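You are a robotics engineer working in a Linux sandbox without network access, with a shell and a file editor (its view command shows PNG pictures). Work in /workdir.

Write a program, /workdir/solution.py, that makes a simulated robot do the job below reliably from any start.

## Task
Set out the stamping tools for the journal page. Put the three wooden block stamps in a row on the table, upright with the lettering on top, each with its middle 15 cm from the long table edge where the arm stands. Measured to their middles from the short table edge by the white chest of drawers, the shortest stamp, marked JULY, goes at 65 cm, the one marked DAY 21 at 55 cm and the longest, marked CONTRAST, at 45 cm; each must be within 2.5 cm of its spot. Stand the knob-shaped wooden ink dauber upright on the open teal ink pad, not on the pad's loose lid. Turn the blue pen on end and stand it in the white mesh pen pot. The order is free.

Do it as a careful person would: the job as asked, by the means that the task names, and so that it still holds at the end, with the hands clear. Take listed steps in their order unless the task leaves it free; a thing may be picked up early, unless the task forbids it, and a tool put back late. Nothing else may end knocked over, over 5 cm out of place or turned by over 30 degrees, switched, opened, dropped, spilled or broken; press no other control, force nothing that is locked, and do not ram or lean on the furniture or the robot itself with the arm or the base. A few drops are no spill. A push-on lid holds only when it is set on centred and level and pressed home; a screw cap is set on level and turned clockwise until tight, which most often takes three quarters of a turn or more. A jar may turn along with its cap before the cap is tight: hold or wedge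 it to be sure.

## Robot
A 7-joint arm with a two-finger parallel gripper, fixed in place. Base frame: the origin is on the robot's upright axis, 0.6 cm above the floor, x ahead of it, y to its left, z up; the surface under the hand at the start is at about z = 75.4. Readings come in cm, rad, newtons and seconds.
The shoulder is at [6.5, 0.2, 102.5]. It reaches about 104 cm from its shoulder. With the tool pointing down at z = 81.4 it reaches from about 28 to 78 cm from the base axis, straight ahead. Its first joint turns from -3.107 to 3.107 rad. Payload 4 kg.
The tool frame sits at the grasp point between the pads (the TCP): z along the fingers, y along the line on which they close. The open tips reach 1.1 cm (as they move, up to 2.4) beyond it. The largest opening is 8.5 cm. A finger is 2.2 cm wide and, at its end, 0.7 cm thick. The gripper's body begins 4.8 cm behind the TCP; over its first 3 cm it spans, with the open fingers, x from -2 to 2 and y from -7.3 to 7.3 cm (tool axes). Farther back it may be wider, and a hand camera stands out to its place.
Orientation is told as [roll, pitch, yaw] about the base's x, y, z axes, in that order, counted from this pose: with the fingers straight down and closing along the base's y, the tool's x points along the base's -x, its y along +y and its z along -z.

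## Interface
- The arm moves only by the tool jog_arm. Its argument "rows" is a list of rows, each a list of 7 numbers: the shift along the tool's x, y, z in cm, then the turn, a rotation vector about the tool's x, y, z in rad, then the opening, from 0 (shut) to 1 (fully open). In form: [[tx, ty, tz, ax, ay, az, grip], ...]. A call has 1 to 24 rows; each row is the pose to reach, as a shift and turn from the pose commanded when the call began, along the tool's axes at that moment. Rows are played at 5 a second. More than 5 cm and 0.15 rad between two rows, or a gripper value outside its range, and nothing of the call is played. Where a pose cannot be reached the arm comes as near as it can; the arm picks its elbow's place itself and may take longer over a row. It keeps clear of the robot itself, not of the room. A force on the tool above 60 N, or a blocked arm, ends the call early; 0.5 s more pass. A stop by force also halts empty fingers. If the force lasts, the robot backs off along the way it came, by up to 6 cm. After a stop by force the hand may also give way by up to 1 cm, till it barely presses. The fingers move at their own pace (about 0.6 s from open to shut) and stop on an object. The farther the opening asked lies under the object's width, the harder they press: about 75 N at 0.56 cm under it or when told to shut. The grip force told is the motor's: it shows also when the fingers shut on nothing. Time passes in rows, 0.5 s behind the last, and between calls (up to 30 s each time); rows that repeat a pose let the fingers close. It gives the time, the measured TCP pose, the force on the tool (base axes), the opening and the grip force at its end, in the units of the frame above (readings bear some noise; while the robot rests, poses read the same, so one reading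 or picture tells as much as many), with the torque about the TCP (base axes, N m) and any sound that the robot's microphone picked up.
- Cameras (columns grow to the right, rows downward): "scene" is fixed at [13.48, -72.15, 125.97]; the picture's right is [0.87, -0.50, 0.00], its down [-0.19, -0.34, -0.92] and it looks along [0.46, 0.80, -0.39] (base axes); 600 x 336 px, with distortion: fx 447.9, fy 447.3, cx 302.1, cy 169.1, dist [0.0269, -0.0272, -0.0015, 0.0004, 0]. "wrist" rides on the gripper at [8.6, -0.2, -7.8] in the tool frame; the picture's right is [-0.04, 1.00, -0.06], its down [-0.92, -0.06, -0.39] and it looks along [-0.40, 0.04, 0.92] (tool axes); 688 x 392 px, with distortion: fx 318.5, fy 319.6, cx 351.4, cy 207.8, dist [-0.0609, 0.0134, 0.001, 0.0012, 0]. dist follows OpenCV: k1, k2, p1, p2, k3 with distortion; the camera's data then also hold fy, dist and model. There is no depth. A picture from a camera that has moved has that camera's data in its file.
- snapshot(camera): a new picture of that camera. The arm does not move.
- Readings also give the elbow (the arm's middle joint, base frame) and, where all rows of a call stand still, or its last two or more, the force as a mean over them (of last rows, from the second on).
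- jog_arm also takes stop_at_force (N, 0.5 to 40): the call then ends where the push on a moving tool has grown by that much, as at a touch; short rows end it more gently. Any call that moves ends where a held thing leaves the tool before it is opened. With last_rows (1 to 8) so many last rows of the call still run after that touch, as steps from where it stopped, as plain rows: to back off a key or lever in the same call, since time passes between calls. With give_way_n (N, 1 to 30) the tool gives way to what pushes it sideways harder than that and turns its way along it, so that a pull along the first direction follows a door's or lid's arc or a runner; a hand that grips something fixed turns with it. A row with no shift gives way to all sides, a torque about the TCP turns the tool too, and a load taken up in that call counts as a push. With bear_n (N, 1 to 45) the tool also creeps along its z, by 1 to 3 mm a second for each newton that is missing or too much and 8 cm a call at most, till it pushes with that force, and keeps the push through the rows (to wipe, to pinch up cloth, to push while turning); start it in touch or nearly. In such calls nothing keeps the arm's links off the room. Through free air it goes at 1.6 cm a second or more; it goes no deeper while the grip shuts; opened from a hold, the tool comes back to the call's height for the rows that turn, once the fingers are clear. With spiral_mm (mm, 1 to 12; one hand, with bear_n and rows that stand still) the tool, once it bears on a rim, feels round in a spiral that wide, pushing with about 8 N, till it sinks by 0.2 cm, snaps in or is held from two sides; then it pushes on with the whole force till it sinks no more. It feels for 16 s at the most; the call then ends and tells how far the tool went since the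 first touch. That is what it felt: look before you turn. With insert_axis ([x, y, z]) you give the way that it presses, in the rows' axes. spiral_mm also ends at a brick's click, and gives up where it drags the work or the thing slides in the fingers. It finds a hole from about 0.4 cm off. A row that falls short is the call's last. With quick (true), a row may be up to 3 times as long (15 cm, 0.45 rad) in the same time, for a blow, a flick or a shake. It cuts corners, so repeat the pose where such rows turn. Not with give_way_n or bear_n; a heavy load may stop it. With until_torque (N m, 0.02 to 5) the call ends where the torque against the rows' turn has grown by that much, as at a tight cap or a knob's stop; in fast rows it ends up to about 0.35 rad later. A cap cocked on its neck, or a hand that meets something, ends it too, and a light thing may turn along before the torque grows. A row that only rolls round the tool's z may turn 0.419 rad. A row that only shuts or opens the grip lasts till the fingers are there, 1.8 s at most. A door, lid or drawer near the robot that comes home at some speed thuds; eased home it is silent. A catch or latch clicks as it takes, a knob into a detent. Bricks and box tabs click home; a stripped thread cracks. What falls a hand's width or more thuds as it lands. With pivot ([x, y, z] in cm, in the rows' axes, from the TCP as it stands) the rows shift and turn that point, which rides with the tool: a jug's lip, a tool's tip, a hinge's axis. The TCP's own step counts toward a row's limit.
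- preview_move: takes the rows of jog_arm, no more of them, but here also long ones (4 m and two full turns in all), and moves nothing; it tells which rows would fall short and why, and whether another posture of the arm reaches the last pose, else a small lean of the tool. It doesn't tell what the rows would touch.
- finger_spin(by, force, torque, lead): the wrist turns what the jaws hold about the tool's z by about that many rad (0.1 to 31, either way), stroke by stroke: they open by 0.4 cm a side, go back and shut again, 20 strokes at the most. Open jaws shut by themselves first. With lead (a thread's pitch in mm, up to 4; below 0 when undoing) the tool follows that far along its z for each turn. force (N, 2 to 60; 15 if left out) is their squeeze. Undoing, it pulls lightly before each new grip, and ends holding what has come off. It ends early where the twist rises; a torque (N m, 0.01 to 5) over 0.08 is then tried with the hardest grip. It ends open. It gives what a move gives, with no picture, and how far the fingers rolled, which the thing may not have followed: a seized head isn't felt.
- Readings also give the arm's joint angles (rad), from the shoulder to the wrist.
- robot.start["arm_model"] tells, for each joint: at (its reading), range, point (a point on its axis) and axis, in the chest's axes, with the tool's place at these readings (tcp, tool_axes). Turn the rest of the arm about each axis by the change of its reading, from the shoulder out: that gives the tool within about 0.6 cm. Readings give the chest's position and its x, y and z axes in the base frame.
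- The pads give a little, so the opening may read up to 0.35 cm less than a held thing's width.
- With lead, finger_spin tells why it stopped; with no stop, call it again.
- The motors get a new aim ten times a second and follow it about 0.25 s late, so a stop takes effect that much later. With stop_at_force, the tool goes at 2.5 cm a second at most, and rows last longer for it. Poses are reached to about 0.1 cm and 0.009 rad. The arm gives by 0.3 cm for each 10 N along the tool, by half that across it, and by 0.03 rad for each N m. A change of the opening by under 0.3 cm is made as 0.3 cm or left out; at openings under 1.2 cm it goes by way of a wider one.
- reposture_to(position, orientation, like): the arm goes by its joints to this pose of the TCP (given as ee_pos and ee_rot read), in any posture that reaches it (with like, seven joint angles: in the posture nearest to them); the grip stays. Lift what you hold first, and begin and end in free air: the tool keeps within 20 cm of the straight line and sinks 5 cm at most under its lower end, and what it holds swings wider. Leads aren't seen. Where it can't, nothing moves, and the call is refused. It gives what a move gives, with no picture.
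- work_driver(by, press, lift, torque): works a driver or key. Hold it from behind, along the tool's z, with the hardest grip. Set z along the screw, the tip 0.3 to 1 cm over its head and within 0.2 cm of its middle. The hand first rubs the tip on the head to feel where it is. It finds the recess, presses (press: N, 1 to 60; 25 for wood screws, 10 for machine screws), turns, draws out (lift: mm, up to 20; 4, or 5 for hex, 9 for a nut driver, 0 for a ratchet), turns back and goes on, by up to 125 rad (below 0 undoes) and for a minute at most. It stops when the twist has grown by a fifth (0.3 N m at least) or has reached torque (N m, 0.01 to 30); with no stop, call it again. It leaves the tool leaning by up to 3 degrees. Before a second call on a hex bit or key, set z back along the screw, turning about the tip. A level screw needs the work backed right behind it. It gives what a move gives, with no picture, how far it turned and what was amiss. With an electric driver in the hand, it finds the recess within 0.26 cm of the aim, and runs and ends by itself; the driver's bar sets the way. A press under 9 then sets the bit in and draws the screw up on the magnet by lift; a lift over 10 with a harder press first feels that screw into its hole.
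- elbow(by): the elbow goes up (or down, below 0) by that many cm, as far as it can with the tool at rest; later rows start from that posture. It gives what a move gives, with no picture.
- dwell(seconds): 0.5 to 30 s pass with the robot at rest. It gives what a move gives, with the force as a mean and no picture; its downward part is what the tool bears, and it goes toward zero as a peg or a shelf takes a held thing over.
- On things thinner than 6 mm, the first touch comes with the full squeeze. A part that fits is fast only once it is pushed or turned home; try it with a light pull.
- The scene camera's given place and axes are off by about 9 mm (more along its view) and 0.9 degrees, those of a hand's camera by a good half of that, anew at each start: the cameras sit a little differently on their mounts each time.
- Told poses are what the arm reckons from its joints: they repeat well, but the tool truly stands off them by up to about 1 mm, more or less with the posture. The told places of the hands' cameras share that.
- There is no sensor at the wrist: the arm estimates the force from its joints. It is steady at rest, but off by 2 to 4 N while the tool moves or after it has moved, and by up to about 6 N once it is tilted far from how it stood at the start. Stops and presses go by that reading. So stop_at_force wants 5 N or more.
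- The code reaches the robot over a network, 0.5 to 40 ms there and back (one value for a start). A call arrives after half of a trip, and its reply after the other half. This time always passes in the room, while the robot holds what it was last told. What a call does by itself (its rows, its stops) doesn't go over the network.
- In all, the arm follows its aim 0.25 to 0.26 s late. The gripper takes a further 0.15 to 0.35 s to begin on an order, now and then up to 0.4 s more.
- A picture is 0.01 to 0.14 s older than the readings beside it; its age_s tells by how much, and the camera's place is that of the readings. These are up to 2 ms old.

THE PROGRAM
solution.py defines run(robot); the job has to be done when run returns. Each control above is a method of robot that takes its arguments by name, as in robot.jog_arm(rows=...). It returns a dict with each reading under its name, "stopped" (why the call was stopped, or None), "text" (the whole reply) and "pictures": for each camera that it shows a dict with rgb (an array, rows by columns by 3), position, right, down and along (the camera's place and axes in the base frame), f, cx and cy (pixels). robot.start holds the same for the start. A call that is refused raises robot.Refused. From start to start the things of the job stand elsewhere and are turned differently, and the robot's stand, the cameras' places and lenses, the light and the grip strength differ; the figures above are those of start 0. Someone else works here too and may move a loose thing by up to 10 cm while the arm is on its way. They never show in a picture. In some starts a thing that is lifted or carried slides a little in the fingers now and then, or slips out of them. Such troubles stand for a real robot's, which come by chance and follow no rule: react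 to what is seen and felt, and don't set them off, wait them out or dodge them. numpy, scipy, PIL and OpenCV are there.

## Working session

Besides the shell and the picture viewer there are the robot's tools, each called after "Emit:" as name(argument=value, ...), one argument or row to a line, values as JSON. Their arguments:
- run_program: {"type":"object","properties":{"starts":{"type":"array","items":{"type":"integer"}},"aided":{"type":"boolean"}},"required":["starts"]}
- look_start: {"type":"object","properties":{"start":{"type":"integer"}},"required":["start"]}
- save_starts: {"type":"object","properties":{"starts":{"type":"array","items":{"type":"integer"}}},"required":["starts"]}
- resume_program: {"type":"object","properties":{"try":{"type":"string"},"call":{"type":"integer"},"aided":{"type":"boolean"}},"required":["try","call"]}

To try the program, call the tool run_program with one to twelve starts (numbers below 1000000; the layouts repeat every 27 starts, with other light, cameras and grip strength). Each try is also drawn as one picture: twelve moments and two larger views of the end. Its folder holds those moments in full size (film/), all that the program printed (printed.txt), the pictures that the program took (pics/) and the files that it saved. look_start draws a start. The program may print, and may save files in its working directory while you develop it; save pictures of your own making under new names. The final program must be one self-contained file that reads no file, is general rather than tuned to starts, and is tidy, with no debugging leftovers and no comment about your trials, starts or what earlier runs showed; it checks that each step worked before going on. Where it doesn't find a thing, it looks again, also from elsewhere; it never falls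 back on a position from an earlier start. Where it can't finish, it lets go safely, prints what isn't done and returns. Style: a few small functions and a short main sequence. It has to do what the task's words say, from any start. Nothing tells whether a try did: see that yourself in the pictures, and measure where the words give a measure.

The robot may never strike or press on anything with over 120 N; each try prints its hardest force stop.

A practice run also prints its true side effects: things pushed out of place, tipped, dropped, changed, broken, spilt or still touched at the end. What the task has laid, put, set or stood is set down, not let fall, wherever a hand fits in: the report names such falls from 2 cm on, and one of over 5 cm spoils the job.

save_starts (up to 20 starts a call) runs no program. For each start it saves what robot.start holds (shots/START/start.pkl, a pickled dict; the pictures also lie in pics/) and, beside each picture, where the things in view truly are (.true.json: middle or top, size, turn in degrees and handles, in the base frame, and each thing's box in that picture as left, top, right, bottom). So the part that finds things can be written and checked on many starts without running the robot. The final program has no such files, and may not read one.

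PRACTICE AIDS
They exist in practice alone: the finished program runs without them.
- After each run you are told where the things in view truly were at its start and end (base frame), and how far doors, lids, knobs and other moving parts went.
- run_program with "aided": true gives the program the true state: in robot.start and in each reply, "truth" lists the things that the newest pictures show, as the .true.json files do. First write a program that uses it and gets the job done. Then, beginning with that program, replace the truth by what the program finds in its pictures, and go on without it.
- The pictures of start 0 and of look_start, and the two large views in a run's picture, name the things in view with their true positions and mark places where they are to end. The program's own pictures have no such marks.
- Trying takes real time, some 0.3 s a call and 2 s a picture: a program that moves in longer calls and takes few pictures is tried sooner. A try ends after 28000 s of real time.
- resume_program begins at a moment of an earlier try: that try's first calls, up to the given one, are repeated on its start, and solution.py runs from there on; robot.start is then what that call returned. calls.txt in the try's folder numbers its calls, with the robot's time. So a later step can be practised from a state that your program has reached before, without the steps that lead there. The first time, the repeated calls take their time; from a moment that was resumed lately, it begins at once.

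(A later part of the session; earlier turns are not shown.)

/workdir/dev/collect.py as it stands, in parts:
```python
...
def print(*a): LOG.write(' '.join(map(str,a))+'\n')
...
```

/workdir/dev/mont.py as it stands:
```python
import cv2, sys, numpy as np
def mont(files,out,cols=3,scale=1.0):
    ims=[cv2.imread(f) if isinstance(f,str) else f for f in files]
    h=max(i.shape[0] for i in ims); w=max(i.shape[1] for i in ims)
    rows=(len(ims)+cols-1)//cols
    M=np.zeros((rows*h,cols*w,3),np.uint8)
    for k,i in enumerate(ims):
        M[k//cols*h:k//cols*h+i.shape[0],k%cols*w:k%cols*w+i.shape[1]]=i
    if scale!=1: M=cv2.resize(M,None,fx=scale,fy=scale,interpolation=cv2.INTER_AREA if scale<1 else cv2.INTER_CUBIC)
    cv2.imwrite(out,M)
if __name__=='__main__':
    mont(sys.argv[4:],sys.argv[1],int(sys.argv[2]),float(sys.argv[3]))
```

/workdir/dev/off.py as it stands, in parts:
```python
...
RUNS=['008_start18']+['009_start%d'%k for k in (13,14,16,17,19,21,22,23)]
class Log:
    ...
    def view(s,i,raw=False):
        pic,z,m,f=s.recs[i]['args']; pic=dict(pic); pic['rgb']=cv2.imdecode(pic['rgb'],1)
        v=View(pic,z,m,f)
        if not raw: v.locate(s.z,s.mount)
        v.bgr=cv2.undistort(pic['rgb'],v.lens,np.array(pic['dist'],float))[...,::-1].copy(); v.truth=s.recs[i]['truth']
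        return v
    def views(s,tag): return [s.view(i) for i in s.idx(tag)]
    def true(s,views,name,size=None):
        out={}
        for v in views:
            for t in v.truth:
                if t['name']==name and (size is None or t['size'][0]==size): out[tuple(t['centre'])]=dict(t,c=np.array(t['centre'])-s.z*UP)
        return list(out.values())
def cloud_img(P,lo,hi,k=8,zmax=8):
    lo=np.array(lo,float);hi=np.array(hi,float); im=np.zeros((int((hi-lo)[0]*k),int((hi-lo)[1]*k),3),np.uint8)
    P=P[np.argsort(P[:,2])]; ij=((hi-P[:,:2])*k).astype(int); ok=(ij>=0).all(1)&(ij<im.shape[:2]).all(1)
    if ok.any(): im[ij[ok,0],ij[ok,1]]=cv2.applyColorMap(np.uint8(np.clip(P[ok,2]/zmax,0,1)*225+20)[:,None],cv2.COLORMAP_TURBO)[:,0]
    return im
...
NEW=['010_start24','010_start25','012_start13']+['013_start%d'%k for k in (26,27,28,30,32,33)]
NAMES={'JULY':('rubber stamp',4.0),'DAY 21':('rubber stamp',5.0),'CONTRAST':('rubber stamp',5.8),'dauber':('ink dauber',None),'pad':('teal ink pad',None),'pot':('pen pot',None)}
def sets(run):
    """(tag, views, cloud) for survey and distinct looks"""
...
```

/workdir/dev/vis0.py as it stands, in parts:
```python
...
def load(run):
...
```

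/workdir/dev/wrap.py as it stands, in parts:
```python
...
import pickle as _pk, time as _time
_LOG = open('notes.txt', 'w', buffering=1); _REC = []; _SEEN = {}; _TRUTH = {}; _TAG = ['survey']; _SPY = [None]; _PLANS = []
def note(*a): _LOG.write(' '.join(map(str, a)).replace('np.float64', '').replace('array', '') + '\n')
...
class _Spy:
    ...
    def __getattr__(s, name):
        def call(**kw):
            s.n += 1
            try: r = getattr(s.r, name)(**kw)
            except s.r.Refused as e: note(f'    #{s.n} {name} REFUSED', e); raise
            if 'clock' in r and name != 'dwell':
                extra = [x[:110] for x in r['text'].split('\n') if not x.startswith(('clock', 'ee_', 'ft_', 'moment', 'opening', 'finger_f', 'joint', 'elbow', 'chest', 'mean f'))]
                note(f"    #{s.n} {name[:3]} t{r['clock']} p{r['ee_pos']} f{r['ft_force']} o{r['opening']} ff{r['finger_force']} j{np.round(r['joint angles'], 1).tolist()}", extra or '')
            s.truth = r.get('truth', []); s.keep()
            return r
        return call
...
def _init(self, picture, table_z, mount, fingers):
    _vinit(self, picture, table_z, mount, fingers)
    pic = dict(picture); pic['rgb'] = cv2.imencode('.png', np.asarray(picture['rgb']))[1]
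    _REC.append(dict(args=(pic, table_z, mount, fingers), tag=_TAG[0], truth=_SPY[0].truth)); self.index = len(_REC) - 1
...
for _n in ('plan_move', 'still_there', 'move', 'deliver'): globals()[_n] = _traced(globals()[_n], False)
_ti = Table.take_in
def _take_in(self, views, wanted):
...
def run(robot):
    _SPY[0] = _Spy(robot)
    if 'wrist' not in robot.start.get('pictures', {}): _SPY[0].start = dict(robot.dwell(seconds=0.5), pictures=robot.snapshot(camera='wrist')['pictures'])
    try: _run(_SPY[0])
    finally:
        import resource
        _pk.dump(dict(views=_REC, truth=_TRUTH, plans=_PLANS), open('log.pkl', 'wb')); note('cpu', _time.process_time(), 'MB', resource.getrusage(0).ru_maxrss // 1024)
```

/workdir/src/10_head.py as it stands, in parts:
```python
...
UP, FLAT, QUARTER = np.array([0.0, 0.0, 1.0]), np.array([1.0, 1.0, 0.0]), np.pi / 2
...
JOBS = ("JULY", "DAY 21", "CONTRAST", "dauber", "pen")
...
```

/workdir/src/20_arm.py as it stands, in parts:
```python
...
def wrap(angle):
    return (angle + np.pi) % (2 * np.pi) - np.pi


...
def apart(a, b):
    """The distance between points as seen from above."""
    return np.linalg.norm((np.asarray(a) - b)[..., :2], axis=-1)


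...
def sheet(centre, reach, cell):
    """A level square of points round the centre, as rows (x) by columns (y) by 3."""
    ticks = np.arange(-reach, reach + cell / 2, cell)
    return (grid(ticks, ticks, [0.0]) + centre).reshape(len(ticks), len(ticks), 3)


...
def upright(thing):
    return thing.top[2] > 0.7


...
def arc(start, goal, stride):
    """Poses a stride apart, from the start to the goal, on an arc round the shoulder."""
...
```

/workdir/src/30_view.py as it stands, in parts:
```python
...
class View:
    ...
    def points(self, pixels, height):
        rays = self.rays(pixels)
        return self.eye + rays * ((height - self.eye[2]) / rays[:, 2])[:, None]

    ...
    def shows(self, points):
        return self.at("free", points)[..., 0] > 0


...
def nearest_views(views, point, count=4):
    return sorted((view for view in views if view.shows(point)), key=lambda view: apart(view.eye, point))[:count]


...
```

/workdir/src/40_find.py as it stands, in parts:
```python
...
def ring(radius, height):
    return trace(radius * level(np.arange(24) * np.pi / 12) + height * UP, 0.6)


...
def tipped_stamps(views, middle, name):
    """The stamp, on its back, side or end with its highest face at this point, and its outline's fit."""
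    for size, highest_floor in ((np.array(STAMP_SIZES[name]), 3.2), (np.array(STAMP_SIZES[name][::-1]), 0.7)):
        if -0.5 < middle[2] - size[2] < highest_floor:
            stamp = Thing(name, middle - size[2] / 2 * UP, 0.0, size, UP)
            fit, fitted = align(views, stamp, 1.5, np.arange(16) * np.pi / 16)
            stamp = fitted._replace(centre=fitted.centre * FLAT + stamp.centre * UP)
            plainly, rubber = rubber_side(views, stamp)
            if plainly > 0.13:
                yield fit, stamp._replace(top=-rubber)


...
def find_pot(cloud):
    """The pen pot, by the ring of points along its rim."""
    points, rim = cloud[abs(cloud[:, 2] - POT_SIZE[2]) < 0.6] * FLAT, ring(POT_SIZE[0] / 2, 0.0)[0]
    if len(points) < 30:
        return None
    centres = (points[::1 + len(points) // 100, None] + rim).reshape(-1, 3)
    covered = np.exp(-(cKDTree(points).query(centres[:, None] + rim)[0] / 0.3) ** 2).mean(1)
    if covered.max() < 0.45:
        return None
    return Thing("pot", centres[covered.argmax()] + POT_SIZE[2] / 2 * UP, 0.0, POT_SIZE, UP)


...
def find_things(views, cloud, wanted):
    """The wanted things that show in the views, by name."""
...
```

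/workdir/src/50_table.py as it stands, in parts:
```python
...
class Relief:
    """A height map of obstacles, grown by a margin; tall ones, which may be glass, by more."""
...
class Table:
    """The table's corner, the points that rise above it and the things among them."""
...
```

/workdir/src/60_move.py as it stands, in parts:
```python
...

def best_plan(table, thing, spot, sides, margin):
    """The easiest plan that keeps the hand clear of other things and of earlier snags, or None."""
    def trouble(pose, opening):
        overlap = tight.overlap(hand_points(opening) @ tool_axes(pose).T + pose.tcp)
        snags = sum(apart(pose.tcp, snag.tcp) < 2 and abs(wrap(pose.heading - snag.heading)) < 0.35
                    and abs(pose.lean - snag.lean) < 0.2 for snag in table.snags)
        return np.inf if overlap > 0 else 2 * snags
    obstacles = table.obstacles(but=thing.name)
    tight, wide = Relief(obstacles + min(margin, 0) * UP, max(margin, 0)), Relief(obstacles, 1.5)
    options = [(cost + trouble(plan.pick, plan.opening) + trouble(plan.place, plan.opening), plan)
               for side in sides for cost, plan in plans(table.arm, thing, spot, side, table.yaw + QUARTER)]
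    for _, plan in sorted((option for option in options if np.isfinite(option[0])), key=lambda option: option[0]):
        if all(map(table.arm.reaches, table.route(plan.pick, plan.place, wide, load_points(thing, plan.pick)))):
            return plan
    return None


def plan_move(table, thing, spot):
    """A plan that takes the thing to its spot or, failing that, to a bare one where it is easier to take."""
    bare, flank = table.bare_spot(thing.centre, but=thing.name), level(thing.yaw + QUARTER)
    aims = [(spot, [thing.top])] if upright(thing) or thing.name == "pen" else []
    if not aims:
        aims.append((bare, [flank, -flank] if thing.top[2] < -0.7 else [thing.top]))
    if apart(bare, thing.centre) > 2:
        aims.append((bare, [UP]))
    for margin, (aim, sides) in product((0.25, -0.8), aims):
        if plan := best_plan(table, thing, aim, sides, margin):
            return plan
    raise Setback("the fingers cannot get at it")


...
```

```bash
cd /workdir; python - <<'E'
p='src/60_move.py'; s=open(p).read()
s=s.replace("def best_plan(table, thing, spot, sides, margin):","def best_plan(table, thing, spot, sides, leeway):")
s=s.replace("Relief(obstacles + min(margin, 0) * UP, max(margin, 0))","Relief(obstacles - leeway * UP, 0.25)")
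s=s.replace("for margin, (aim, sides) in product((0.25, -0.8), aims):","for leeway, (aim, sides) in product((0.0, 0.8), aims):")
s=s.replace("best_plan(table, thing, aim, sides, margin)","best_plan(table, thing, aim, sides, leeway)")
open(p,'w').write(s)
p='dev/wrap.py'; s=open(p).read()
s=s.replace('''            s.n += 1
''','''            s.n += 1
            if _DROP[0] is not None and name == 'jog_arm' and 'stop_at_force' not in kw:
                if _DROP[0] < len(kw['rows']):
                    rows = kw['rows'][:_DROP[0] + 1]; g = rows[0][6]; _DROP[0] = None; note('CHAOS SETBACK drop')
                    s.r.jog_arm(rows=rows); s.r.jog_arm(rows=[[0] * 6 + [min(1, g + 0.3)]] * 3); s.n += 2
                    return dict(s.r.jog_arm(rows=[[0] * 6 + [g]] * 3), stopped='left')
                _DROP[0] -= len(kw['rows'])
''')
s=s.replace("_PLANS = []","_PLANS = []; _DROP = [None]; _CHAOS = {}")
s=s.replace('''_ti = Table.take_in''','''_dl = deliver; _rng = np.random.default_rng()
def deliver(table, load, pose, placed):
    if table.arm.holding and _rng.random() < _CHAOS.pop(placed.name, 0):
        _DROP[0] = int(_rng.integers(2, len(arc(table.arm.pose, pose, 1.9)) + 4))
    try: return _dl(table, load, pose, placed)
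    finally: _DROP[0] = None
_ti = Table.take_in''')
open(p,'w').write(s)
E
cat > dev/reg.py <<'E'
from off import *
import warnings; warnings.simplefilter('error')
NAMES['pen']=('fineliner pen',None)
runs=sys.argv[2:] or RUNS+NEW
n=0
for run in runs[int(sys.argv[1])::2]:
    for L,tag,vs,cloud in sets(run):
        F=find_things(vs,cloud,[*JOBS,'pad','pot'])
        for name,key in NAMES.items():
            T=L.true(vs,*key); f=F.get(name)
            if f:
                t=min(T,key=lambda t:apart(t['c'],f.centre),default=None); n+=1
                if not t or apart(t['c'],f.centre)>(0.9 if name=='pen' else 0.5) or upright(f)!=(t['tilt']<45): print(run,tag,'WRONG',name,f.centre,f.top,t and (t['c'],t['tilt']),'off %.0f'%apart(vs[-1].eye,f.centre),flush=True)
            elif T and name!='pen' and (tag=='survey' or apart(T[-1]['c'],vs[-1].points(vs[-1].lens[None,:2,2],0.)[0])<8): print(run,tag,'MISSED',name,T[-1]['c'],T[-1]['tilt'],flush=True)
print('found',n)
E
cd dev; export OMP_NUM_THREADS=1 OPENCV_FOR_THREADS_NUM=1; python reg.py 0 & python reg.py 1; wait
```

```text
009_start13 ontable WRONG DAY 21 [39.46 12.7   0.8 ] [-0.68  0.73  0.  ] (array([70.8,  2.4,  1.2]), 0) off 22
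009_start22 pad MISSED dauber [68.4  9.1  3.6] 0
009_start21 end WRONG JULY [38.88 20.08  0.72] [-0.67  0.74  0.  ] (array([ 76.9, -18.2,   1.3]), 0) off 9
009_start22 ontable WRONG DAY 21 [38.97  5.85  0.88] [-0.51  0.86  0.  ] (array([70.6, -5.2,  1.2]), 0) off 21
009_start22 survey MISSED pot [ 27.4 -49.3   4.9] 0
009_start23 survey MISSED pot [ 30.5 -53.3   4.8] 0
012_start13 JULY31 MISSED JULY [40.2  -0.8   1.97] 90
012_start13 JULY31 WRONG DAY 21 [39.65 12.81  0.85] [-0.69  0.72  0.  ] (array([70.8 ,  2.4 ,  1.17]), 0) off 16
013_start32 JULY31 WRONG pad [82.02 -3.58  0.7 ] [0. 0. 1.] (array([82.3 , -2.8 ,  1.01]), 0) off 34
found 292
found 320Exception ignored in: <_io.FileIO name='/workdir/runs/008_start18/log.pkl' mode='rb' closefd=True>
Traceback (most recent call last):
  File "/workdir/dev/off.py", line 9, in __init__
    s.run=run; d=pickle.load(open(f'/workdir/runs/{run}/log.pkl','rb')); s.recs=d['views']; s.truth=d['truth']
ResourceWarning: unclosed file <_io.BufferedReader name='/workdir/runs/008_start18/log.pkl'>
Exception ignored in: <_io.FileIO name='/workdir/runs/008_start18/clouds.pkl' mode='rb' closefd=True>
Traceback (most recent call last):
  File "/workdir/dev/off.py", line 46, in sets
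    L=Log(run); C=pickle.load(open(f'/workdir/runs/{run}/clouds.pkl','rb'))
ResourceWarning: unclosed file <_io.BufferedReader name='/workdir/runs/008_start18/clouds.pkl'>
Exception ignored in: <_io.FileIO name='/workdir/runs/009_start13/log.pkl' mode='rb' closefd=True>
Traceback (most recent call last):
  File "/workdir/dev/off.py", line 9, in __init__
    s.run=run; d=pickle.load(open(f'/workdir/runs/{run}/log.pkl','rb')); s.recs=d['views']; s.truth=d['truth']
ResourceWarning: unclosed file <_io.BufferedReader name='/workdir/runs/009_start13/log.pkl'>
Exception ignored in: <_io.FileIO name='/workdir/runs/009_start13/clouds.pkl' mode='rb' closefd=True>
Traceback (most recent call last):
  File "/workdir/dev/off.py", line 46, in sets
    L=Log(run); C=pickle.load(open(f'/workdir/runs/{run}/clouds.pkl','rb'))
ResourceWarning: unclosed file <_io.BufferedReader name='/workdir/runs/009_start13/clouds.pkl'>
Exception ignored in: <_io.FileIO name='/workdir/runs/009_start14/log.pkl' mode='rb' closefd=True>
Traceback (most recent call last):
  File "/workdir/dev/off.py", line 9, in __init__
    s.run=run; d=pickle.load(open(f'/workdir/runs/{run}/log.pkl','rb')); s.recs=d['views']; s.truth=d['truth']
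ResourceWarning: unclosed file <_io.BufferedReader name='/workdir/runs/009_start14/log.pkl'>
Exception ignored in: <_io.FileIO name='/workdir/runs/009_start14/clouds.pkl' mode='rb' closefd=True>
Traceback (most recent call last):
  File "/workdir/dev/off.py", line 46, in sets
    L=Log(run); C=pickle.load(open(f'/workdir/runs/{run}/clouds.pkl','rb'))
ResourceWarning: unclosed file <_io.BufferedReader name='/workdir/runs/009_start14/clouds.pkl'>
Exception ignored in: <_io.FileIO name='/workdir/runs/009_start16/log.pkl' mode='rb' closefd=True>
Traceback (most recent call last):
  File "/workdir/dev/off.py", line 9, in __init__
    s.run=run; d=pickle.load(open(f'/workdir/runs/{run}/log.pkl','rb')); s.recs=d['views']; s.truth=d['truth']
ResourceWarning: unclosed file <_io.BufferedReader name='/workdir/runs/009_start16/log.pkl'>
Exception ignored in: <_io.FileIO name='/workdir/runs/009_start16/clouds.pkl' mode='rb' closefd=True>
Traceback (most recent call last):
  File "/workdir/dev/off.py", line 46, in sets
    L=Log(run); C=pickle.load(open(f'/workdir/runs/{run}/clouds.pkl','rb'))
ResourceWarning: unclosed file <_io.BufferedReader name='/workdir/runs/009_start16/clouds.pkl'>
Exception ignored in: <_io.FileIO name='/workdir/runs/009_start17/log.pkl' mode='rb' closefd=True>
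Traceback (most recent call last):
  File "/workdir/dev/off.py", line 9, in __init__
    s.run=run; d=pickle.load(open(f'/workdir/runs/{run}/log.pkl','rb')); s.recs=d['views']; s.truth=d['truth']
ResourceWarning: unclosed file <_io.BufferedReader name='/workdir/runs/009_start17/log.pkl'>
Exception ignored in: <_io.FileIO name='/workdir/runs/009_start17/clouds.pkl' mode='rb' closefd=True>
Traceback (most recent call last):
  File "/workdir/dev/off.py", line 46, in sets
    L=Log(run); C=pickle.load(open(f'/workdir/runs/{run}/clouds.pkl','rb'))
ResourceWarning: unclosed file <_io.BufferedReader name='/workdir/runs/009_start17/clouds.pkl'>
Exception ignored in: <_io.FileIO name='/workdir/runs/009_start19/log.pkl' mode='rb' closefd=True>
Traceback (most recent call last):
  File "/workdir/dev/off.py", line 9, in __init__
    s.run=run; d=pickle.load(open(f'/workdir/runs/{run}/log.pkl','rb')); s.recs=d['views']; s.truth=d['truth']
ResourceWarning: unclosed file <_io.BufferedReader name='/workdir/runs/009_start19/log.pkl'>
Exception ignored in: <_io.FileIO name='/workdir/runs/009_start19/clouds.pkl' mode='rb' closefd=True>
Traceback (most recent call last):
  File "/workdir/dev/off.py", line 46, in sets
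    L=Log(run); C=pickle.load(open(f'/workdir/runs/{run}/clouds.pkl','rb'))
ResourceWarning: unclosed file <_io.BufferedReader name='/workdir/runs/009_start19/clouds.pkl'>
Exception ignored in: <_io.FileIO name='/workdir/runs/009_start22/log.pkl' mode='rb' closefd=True>
Traceback (most recent call last):
  File "/workdir/dev/off.py", line 9, in __init__
    s.run=run; d=pickle.load(open(f'/workdir/runs/{run}/log.pkl','rb')); s.recs=d['views']; s.truth=d['truth']
ResourceWarning: unclosed file <_io.BufferedReader name='/workdir/runs/009_start22/log.pkl'>
Exception ignored in: <_io.FileIO name='/workdir/runs/009_start22/clouds.pkl' mode='rb' closefd=True>
Traceback (most recent call last):
  File "/workdir/dev/off.py", line 46, in sets
    L=Log(run); C=pickle.load(open(f'/workdir/runs/{run}/clouds.pkl','rb'))
ResourceWarning: unclosed file <_io.BufferedReader name='/workdir/runs/009_start22/clouds.pkl'>
Exception ignored in: <_io.FileIO name='/workdir/runs/009_start21/log.pkl' mode='rb' closefd=True>
Traceback (most recent call last):
  File "/workdir/dev/off.py", line 9, in __init__
    s.run=run; d=pickle.load(open(f'/workdir/runs/{run}/log.pkl','rb')); s.recs=d['views']; s.truth=d['truth']
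ResourceWarning: unclosed file <_io.BufferedReader name='/workdir/runs/009_start21/log.pkl'>
Exception ignored in: <_io.FileIO name='/workdir/runs/009_start21/clouds.pkl' mode='rb' closefd=True>
Traceback (most recent call last):
  File "/workdir/dev/off.py", line 46, in sets
    L=Log(run); C=pickle.load(open(f'/workdir/runs/{run}/clouds.pkl','rb'))
ResourceWarning: unclosed file <_io.BufferedReader name='/workdir/runs/009_start21/clouds.pkl'>
Exception ignored in: <_io.FileIO name='/workdir/runs/009_start23/log.pkl' mode='rb' closefd=True>
Traceback (most recent call last):
  File "/workdir/dev/off.py", line 9, in __init__
    s.run=run; d=pickle.load(open(f'/workdir/runs/{run}/log.pkl','rb')); s.recs=d['views']; s.truth=d['truth']
ResourceWarning: unclosed file <_io.BufferedReader name='/workdir/runs/009_start23/log.pkl'>
Exception ignored in: <_io.FileIO name='/workdir/runs/009_start23/clouds.pkl' mode='rb' closefd=True>
Traceback (most recent call last):
  File "/workdir/dev/off.py", line 46, in sets
    L=Log(run); C=pickle.load(open(f'/workdir/runs/{run}/clouds.pkl','rb'))
ResourceWarning: unclosed file <_io.BufferedReader name='/workdir/runs/009_start23/clouds.pkl'>
Exception ignored in: <_io.FileIO name='/workdir/runs/010_start24/log.pkl' mode='rb' closefd=True>
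Traceback (most recent call last):
  File "/workdir/dev/off.py", line 9, in __init__
    s.run=run; d=pickle.load(open(f'/workdir/runs/{run}/log.pkl','rb')); s.recs=d['views']; s.truth=d['truth']
ResourceWarning: unclosed file <_io.BufferedReader name='/workdir/runs/010_start24/log.pkl'>
Exception ignored in: <_io.FileIO name='/workdir/runs/010_start24/notes.txt' mode='rb' closefd=True>
Traceback (most recent call last):
  File "/workdir/dev/off.py", line 37, in looks
    for line in open(f'/workdir/runs/{run}/notes.txt'):
ResourceWarning: unclosed file <_io.TextIOWrapper name='/workdir/runs/010_start24/notes.txt' mode='r' encoding='UTF-8'>
Exception ignored in: <_io.FileIO name='/workdir/runs/010_start24/clouds.pkl' mode='rb' closefd=True>
Traceback (most recent call last):
  File "/workdir/dev/off.py", line 49, in sets
    L,ls=looks(run); f=f'/workdir/runs/{run}/clouds.pkl'; C=pickle.load(open(f,'rb')) if os.path.exists(f) else {}
ResourceWarning: unclosed file <_io.BufferedReader name='/workdir/runs/010_start24/clouds.pkl'>
Exception ignored in: <_io.FileIO name='/workdir/runs/010_start25/log.pkl' mode='rb' closefd=True>
Traceback (most recent call last):
  File "/workdir/dev/off.py", line 9, in __init__
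    s.run=run; d=pickle.load(open(f'/workdir/runs/{run}/log.pkl','rb')); s.recs=d['views']; s.truth=d['truth']
ResourceWarning: unclosed file <_io.BufferedReader name='/workdir/runs/010_start25/log.pkl'>
Exception ignored in: <_io.FileIO name='/workdir/runs/010_start25/notes.txt' mode='rb' closefd=True>
Traceback (most recent call last):
  File "/workdir/dev/off.py", line 37, in looks
    for line in open(f'/workdir/runs/{run}/notes.txt'):
ResourceWarning: unclosed file <_io.TextIOWrapper name='/workdir/runs/010_start25/notes.txt' mode='r' encoding='UTF-8'>
Exception ignored in: <_io.FileIO name='/workdir/runs/010_start25/clouds.pkl' mode='rb' closefd=True>
Traceback (most recent call last):
  File "/workdir/dev/off.py", line 49, in sets
    L,ls=looks(run); f=f'/workdir/runs/{run}/clouds.pkl'; C=pickle.load(open(f,'rb')) if os.path.exists(f) else {}
ResourceWarning: unclosed file <_io.BufferedReader name='/workdir/runs/010_start25/clouds.pkl'>
Exception ignored in: <_io.FileIO name='/workdir/runs/012_start13/log.pkl' mode='rb' closefd=True>
Traceback (most recent call last):
  File "/workdir/dev/off.py", line 9, in __init__
    s.run=run; d=pickle.load(open(f'/workdir/runs/{run}/log.pkl','rb')); s.recs=d['views']; s.truth=d['truth']
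ResourceWarning: unclosed file <_io.BufferedReader name='/workdir/runs/012_start13/log.pkl'>
Exception ignored in: <_io.FileIO name='/workdir/runs/012_start13/notes.txt' mode='rb' closefd=True>
Traceback (most recent call last):
  File "/workdir/dev/off.py", line 37, in looks
    for line in open(f'/workdir/runs/{run}/notes.txt'):
ResourceWarning: unclosed file <_io.TextIOWrapper name='/workdir/runs/012_start13/notes.txt' mode='r' encoding='UTF-8'>
Exception ignored in: <_io.FileIO name='/workdir/runs/012_start13/clouds.pkl' mode='rb' closefd=True>
Traceback (most recent call last):
  File "/workdir/dev/off.py", line 49, in sets
    L,ls=looks(run); f=f'/workdir/runs/{run}/clouds.pkl'; C=pickle.load(open(f,'rb')) if os.path.exists(f) else {}
ResourceWarning: unclosed file <_io.BufferedReader name='/workdir/runs/012_start13/clouds.pkl'>
Exception ignored in: <_io.FileIO name='/workdir/runs/013_start26/log.pkl' mode='rb' closefd=True>
Traceback (most recent call last):
  File "/workdir/dev/off.py", line 9, in __init__
    s.run=run; d=pickle.load(open(f'/workdir/runs/{run}/log.pkl','rb')); s.recs=d['views']; s.truth=d['truth']
ResourceWarning: unclosed file <_io.BufferedReader name='/workdir/runs/013_start26/log.pkl'>
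Exception ignored in: <_io.FileIO name='/workdir/runs/013_start26/notes.txt' mode='rb' closefd=True>
Traceback (most recent call last):
  File "/workdir/dev/off.py", line 37, in looks
    for line in open(f'/workdir/runs/{run}/notes.txt'):
ResourceWarning: unclosed file <_io.TextIOWrapper name='/workdir/runs/013_start26/notes.txt' mode='r' encoding='UTF-8'>
Exception ignored in: <_io.FileIO name='/workdir/runs/013_start26/clouds.pkl' mode='rb' closefd=True>
Traceback (most recent call last):
  File "/workdir/dev/off.py", line 49, in sets
    L,ls=looks(run); f=f'/workdir/runs/{run}/clouds.pkl'; C=pickle.load(open(f,'rb')) if os.path.exists(f) else {}
ResourceWarning: unclosed file <_io.BufferedReader name='/workdir/runs/013_start26/clouds.pkl'>
Exception ignored in: <_io.FileIO name='/workdir/runs/013_start27/log.pkl' mode='rb' closefd=True>
Traceback (most recent call last):
  File "/workdir/dev/off.py", line 9, in __init__
    s.run=run; d=pickle.load(open(f'/workdir/runs/{run}/log.pkl','rb')); s.recs=d['views']; s.truth=d['truth']
ResourceWarning: unclosed file <_io.BufferedReader name='/workdir/runs/013_start27/log.pkl'>
Exception ignored in: <_io.FileIO name='/workdir/runs/013_start27/notes.txt' mode='rb' closefd=True>
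Traceback (most recent call last):
  File "/workdir/dev/off.py", line 37, in looks
    for line in open(f'/workdir/runs/{run}/notes.txt'):
ResourceWarning: unclosed file <_io.TextIOWrapper name='/workdir/runs/013_start27/notes.txt' mode='r' encoding='UTF-8'>
Exception ignored in: <_io.FileIO name='/workdir/runs/013_start27/clouds.pkl' mode='rb' closefd=True>
Traceback (most recent call last):
  File "/workdir/dev/off.py", line 49, in sets
    L,ls=looks(run); f=f'/workdir/runs/{run}/clouds.pkl'; C=pickle.load(open(f,'rb')) if os.path.exists(f) else {}
ResourceWarning: unclosed file <_io.BufferedReader name='/workdir/runs/013_start27/clouds.pkl'>
Exception ignored in: <_io.FileIO name='/workdir/runs/013_start28/log.pkl' mode='rb' closefd=True>
Traceback (most recent call last):
  File "/workdir/dev/off.py", line 9, in __init__
    s.run=run; d=pickle.load(open(f'/workdir/runs/{run}/log.pkl','rb')); s.recs=d['views']; s.truth=d['truth']
ResourceWarning: unclosed file <_io.BufferedReader name='/workdir/runs/013_start28/log.pkl'>
Exception ignored in: <_io.FileIO name='/workdir/runs/013_start28/notes.txt' mode='rb' closefd=True>
Traceback (most recent call last):
  File "/workdir/dev/off.py", line 37, in looks
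    for line in open(f'/workdir/runs/{run}/notes.txt'):
ResourceWarning: unclosed file <_io.TextIOWrapper name='/workdir/runs/013_start28/notes.txt' mode='r' encoding='UTF-8'>
Exception ignored in: <_io.FileIO name='/workdir/runs/013_start28/clouds.pkl' mode='rb' closefd=True>
Traceback (most recent call last):
  File "/workdir/dev/off.py", line 49, in sets
    L,ls=looks(run); f=f'/workdir/runs/{run}/clouds.pkl'; C=pickle.load(open(f,'rb')) if os.path.exists(f) else {}
ResourceWarning: unclosed file <_io.BufferedReader name='/workdir/runs/013_start28/clouds.pkl'>
Exception ignored in: <_io.FileIO name='/workdir/runs/013_start30/log.pkl' mode='rb' closefd=True>
Traceback (most recent call last):
  File "/workdir/dev/off.py", line 9, in __init__
    s.run=run; d=pickle.load(open(f'/workdir/runs/{run}/log.pkl','rb')); s.recs=d['views']; s.truth=d['truth']
ResourceWarning: unclosed file <_io.BufferedReader name='/workdir/runs/013_start30/log.pkl'>
Exception ignored in: <_io.FileIO name='/workdir/runs/013_start30/notes.txt' mode='rb' closefd=True>
Traceback (most recent call last):
  File "/workdir/dev/off.py", line 37, in looks
    for line in open(f'/workdir/runs/{run}/notes.txt'):
ResourceWarning: unclosed file <_io.TextIOWrapper name='/workdir/runs/013_start30/notes.txt' mode='r' encoding='UTF-8'>
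Exception ignored in: <_io.FileIO name='/workdir/runs/013_start30/clouds.pkl' mode='rb' closefd=True>
Traceback (most recent call last):
  File "/workdir/dev/off.py", line 49, in sets
    L,ls=looks(run); f=f'/workdir/runs/{run}/clouds.pkl'; C=pickle.load(open(f,'rb')) if os.path.exists(f) else {}
ResourceWarning: unclosed file <_io.BufferedReader name='/workdir/runs/013_start30/clouds.pkl'>
Exception ignored in: <_io.FileIO name='/workdir/runs/013_start32/log.pkl' mode='rb' closefd=True>
Traceback (most recent call last):
  File "/workdir/dev/off.py", line 9, in __init__
    s.run=run; d=pickle.load(open(f'/workdir/runs/{run}/log.pkl','rb')); s.recs=d['views']; s.truth=d['truth']
ResourceWarning: unclosed file <_io.BufferedReader name='/workdir/runs/013_start32/log.pkl'>
Exception ignored in: <_io.FileIO name='/workdir/runs/013_start32/notes.txt' mode='rb' closefd=True>
Traceback (most recent call last):
  File "/workdir/dev/off.py", line 37, in looks
    for line in open(f'/workdir/runs/{run}/notes.txt'):
ResourceWarning: unclosed file <_io.TextIOWrapper name='/workdir/runs/013_start32/notes.txt' mode='r' encoding='UTF-8'>
Exception ignored in: <_io.FileIO name='/workdir/runs/013_start32/clouds.pkl' mode='rb' closefd=True>
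Traceback (most recent call last):
  File "/workdir/dev/off.py", line 49, in sets
    L,ls=looks(run); f=f'/workdir/runs/{run}/clouds.pkl'; C=pickle.load(open(f,'rb')) if os.path.exists(f) else {}
ResourceWarning: unclosed file <_io.BufferedReader name='/workdir/runs/013_start32/clouds.pkl'>
Exception ignored in: <_io.FileIO name='/workdir/runs/013_start33/log.pkl' mode='rb' closefd=True>
Traceback (most recent call last):
  File "/workdir/dev/off.py", line 9, in __init__
    s.run=run; d=pickle.load(open(f'/workdir/runs/{run}/log.pkl','rb')); s.recs=d['views']; s.truth=d['truth']
ResourceWarning: unclosed file <_io.BufferedReader name='/workdir/runs/013_start33/log.pkl'>
Exception ignored in: <_io.FileIO name='/workdir/runs/013_start33/notes.txt' mode='rb' closefd=True>
Traceback (most recent call last):
  File "/workdir/dev/off.py", line 37, in looks
    for line in open(f'/workdir/runs/{run}/notes.txt'):
ResourceWarning: unclosed file <_io.TextIOWrapper name='/workdir/runs/013_start33/notes.txt' mode='r' encoding='UTF-8'>
Exception ignored in: <_io.FileIO name='/workdir/runs/013_start33/clouds.pkl' mode='rb' closefd=True>
Traceback (most recent call last):
  File "/workdir/dev/off.py", line 49, in sets
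    L,ls=looks(run); f=f'/workdir/runs/{run}/clouds.pkl'; C=pickle.load(open(f,'rb')) if os.path.exists(f) else {}
ResourceWarning: unclosed file <_io.BufferedReader name='/workdir/runs/013_start33/clouds.pkl'>
```

```bash
cd /workdir; sed -i "s/warnings.simplefilter('error')/warnings.simplefilter('error',RuntimeWarning)/" dev/reg.py; sed -i 's/plainly > 0.13/plainly > 0.1/' src/40_find.py; cat > dev/t37.py <<'E'
from off import *
ims=[]
for run in RUNS+NEW:
    L,tag,vs,c=next(sets(run)); T=L.true(vs,'pen pot')[0]
    P=c[abs(c[:,2]-9.7)<0.6]*FLAT; rim=ring(3.95,0)[0]
    cov=max(np.exp(-(cKDTree(P).query(T['c']*FLAT+d+rim)[0]/0.3)**2).mean() for d in sheet(0,0.4,0.1).reshape(-1,3))
    print(run,T['c'],round(cov,2),sum(v.shows(T['c']+5*UP) for v in vs),len(vs),end=' | ')
    if run in('009_start22','009_start23'):
        ims+=[cloud_img(c,T['c'][:2]-12,T['c'][:2]+12,16,12)]+[v.bgr for v in nearest_views(vs,T['c'],2)]
mont(ims,'o.png',3,0.6)
E
cd dev; python t37.py
```

```text
008_start18 [ 30.7 -38.2   4.9] 0.0 0 5 | 009_start13 [ 37.3 -22.8   4.9] 0.0 0 5 | 009_start14 [ 32.2 -26.    4.9] 0.0 0 5 | 009_start16 [ 24.3 -26.4   4.9] 0.0 0 5 | 009_start17 [ 30.4 -26.8   4.9] 0.0 0 5 | 009_start19 [ 39.6 -13.1   4.9] 0.0 0 5 | 009_start21 [ 28.8 -37.5   4.9] 0.0 0 5 | 009_start22 [ 27.4 -49.3   4.9] 0.0 0 5 | 009_start23 [ 30.5 -53.3   4.8] 0.0 0 5 | 010_start24 [ 38.7  -35.1    4.84] 0.93 8 31 | 010_start25 [ 34.8  -28.8    4.95] 0.59 6 31 | 012_start13 [ 37.3  -22.8    4.87] 0.47 7 31 | 013_start26 [ 43.8  -30.1    4.89] 0.97 11 31 | 013_start27 [ 48.2  -22.2    4.85] 0.89 8 31 | 013_start28 [ 35.8  -10.7    4.87] 0.45 5 31 | 013_start30 [ 44.8  -39.9    4.82] 0.96 9 31 | 013_start32 [ 35.7  -35.6    4.91] 0.95 11 31 | 013_start33 [ 30.8  -27.4    4.87] 0.69 6 31 | 
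```

View /workdir/dev/o.png

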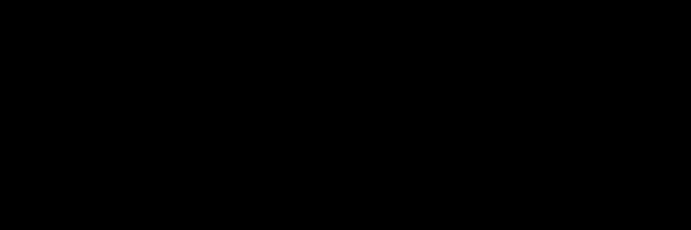

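```bash
cd /workdir; cat > dev/t37.py <<'E'
from off import *
rim=ring(3.95,0)[0]; ims=[]; FA=[]
for run in RUNS+NEW:
    L=Log(run); C=pickle.load(open(f'/workdir/runs/{run}/clouds.pkl','rb')); T=np.array([t for (n,s),t in L.truth.items() if n=='pen pot'][0]['centre'])*FLAT
    for tag,c in C.items():
        P=c[abs(c[:,2]-9.7)<0.6]*FLAT
        if tag in('survey',0):
            cov=max(np.exp(-(cKDTree(P).query(T+d+rim)[0]/0.3)**2).mean() for d in sheet(0,0.4,0.1).reshape(-1,3))
            print(run[-2:],T[:2],round(cov,2),end=' | ')
            if run in('009_start22','009_start23','013_start28'):
                vs=L.views('survey') if run in RUNS else [L.view(i) for i in range(31)]
                ims+=[cloud_img(c,T[:2]-12,T[:2]+12,16,12)]+[v.bgr for v in nearest_views(vs,T,2)]
        P=P[apart(P,T)>6]
        if len(P):
            centres = (P[::1 + len(P) // 100, None] + rim).reshape(-1, 3)
            cv = np.exp(-(cKDTree(P).query(centres[:, None] + rim)[0] / 0.3) ** 2).mean(1); FA.append((round(float(cv.max()),2),run,tag,centres[cv.argmax()].round().tolist()))
print(sorted(FA,key=lambda x:-x[0])[:5]); mont(ims,'o.png',3,0.55)
E
cd dev; python t37.py
```

```text
18 [ 30.7 -38.2] 0.89 | 13 [ 37.3 -22.8] 0.95 | 14 [ 32.2 -26. ] 0.96 | 16 [ 24.3 -26.4] 0.81 | 17 [ 30.4 -26.8] 0.96 | 19 [ 39.6 -13.1] 0.93 | 21 [ 28.8 -37.5] 0.69 | 22 [ 27.4 -49.3] 0.0 | 23 [ 30.5 -53.3] 0.0 | 24 [ 38.7 -35.1] 0.93 | 25 [ 34.8 -28.8] 0.59 | 13 [ 37.3 -22.8] 0.47 | 26 [ 43.8 -30.1] 0.97 | 27 [ 48.2 -22.2] 0.89 | 28 [ 35.8 -10.7] 0.45 | 30 [ 44.8 -39.9] 0.96 | 32 [ 35.7 -35.6] 0.95 | 33 [ 30.8 -27.4] 0.69 | [(0.15, '010_start25', 0, [59.0, -53.0, 0.0]), (0.13, '010_start24', 137, [36.0, -56.0, 0.0]), (0.1, '010_start25', 180, [20.0, -48.0, 0.0]), (0.1, '013_start28', 113, [81.0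, 48.0, 0.0]), (0.09, '009_start14', 'survey', [82.0, 20.0, 0.0])]
```

View /workdir/dev/o.png

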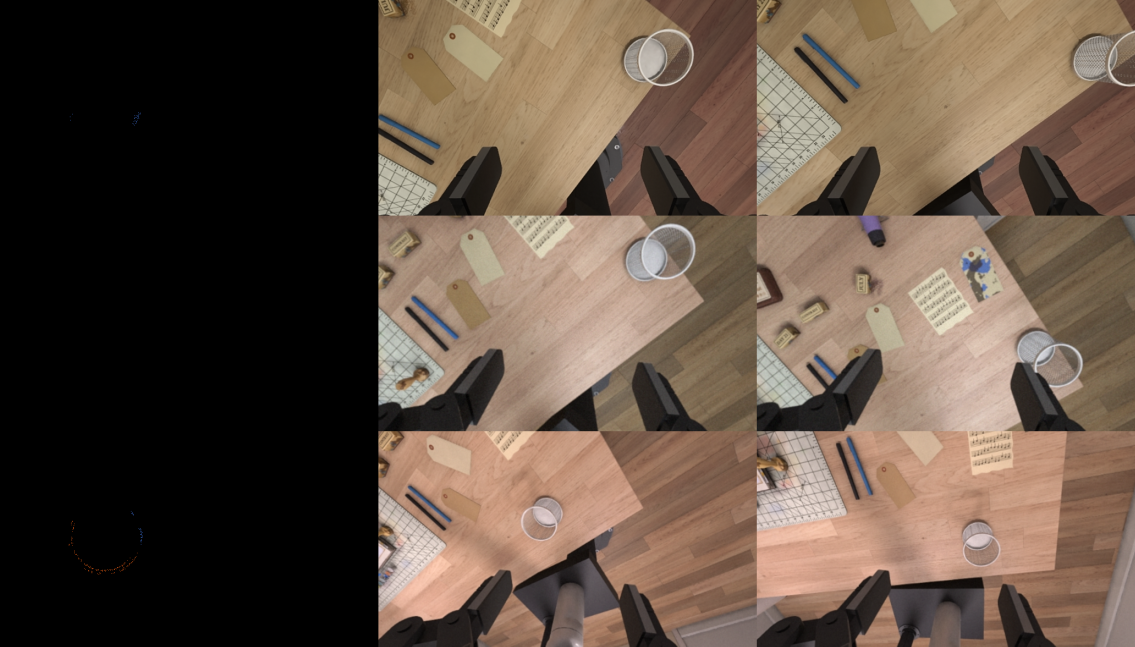

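```bash
cd /workdir; sed -i 's/if covered.max() < 0.45:/if covered.max() < 0.27:/' src/40_find.py; python - <<'E'
p='dev/wrap.py'; s=open(p).read()
# keep pictures on disk rather than in memory
s=s.replace("pic['rgb'] = cv2.imencode('.png', np.asarray(picture['rgb']))[1]","pic['rgb'] = f'v{len(_REC)}.bin'; cv2.imencode('.png', np.asarray(picture['rgb']))[1].tofile(pic['rgb'])")
s=s.replace("        import resource\n","        import resource, os\n        mb = resource.getrusage(0).ru_maxrss // 1024\n        for r in _REC:\n            p = r['args'][0]; f = p['rgb']; p['rgb'] = np.fromfile(f, np.uint8); os.remove(f)\n")
s=s.replace("'MB', resource.getrusage(0).ru_maxrss // 1024)","'MB', mb)")
open(p,'w').write(s)
E
cat src/*.py dev/wrap.py > solution.py; python -m pyflakes solution.py 2>&1 | head; (for i in $(seq 400); do free -m | awk '/Mem/{print $3}'; sleep 10; done > /tmp/mem.txt 2>&1 &) 
```

```text
python3.13: No module named pyflakes
```

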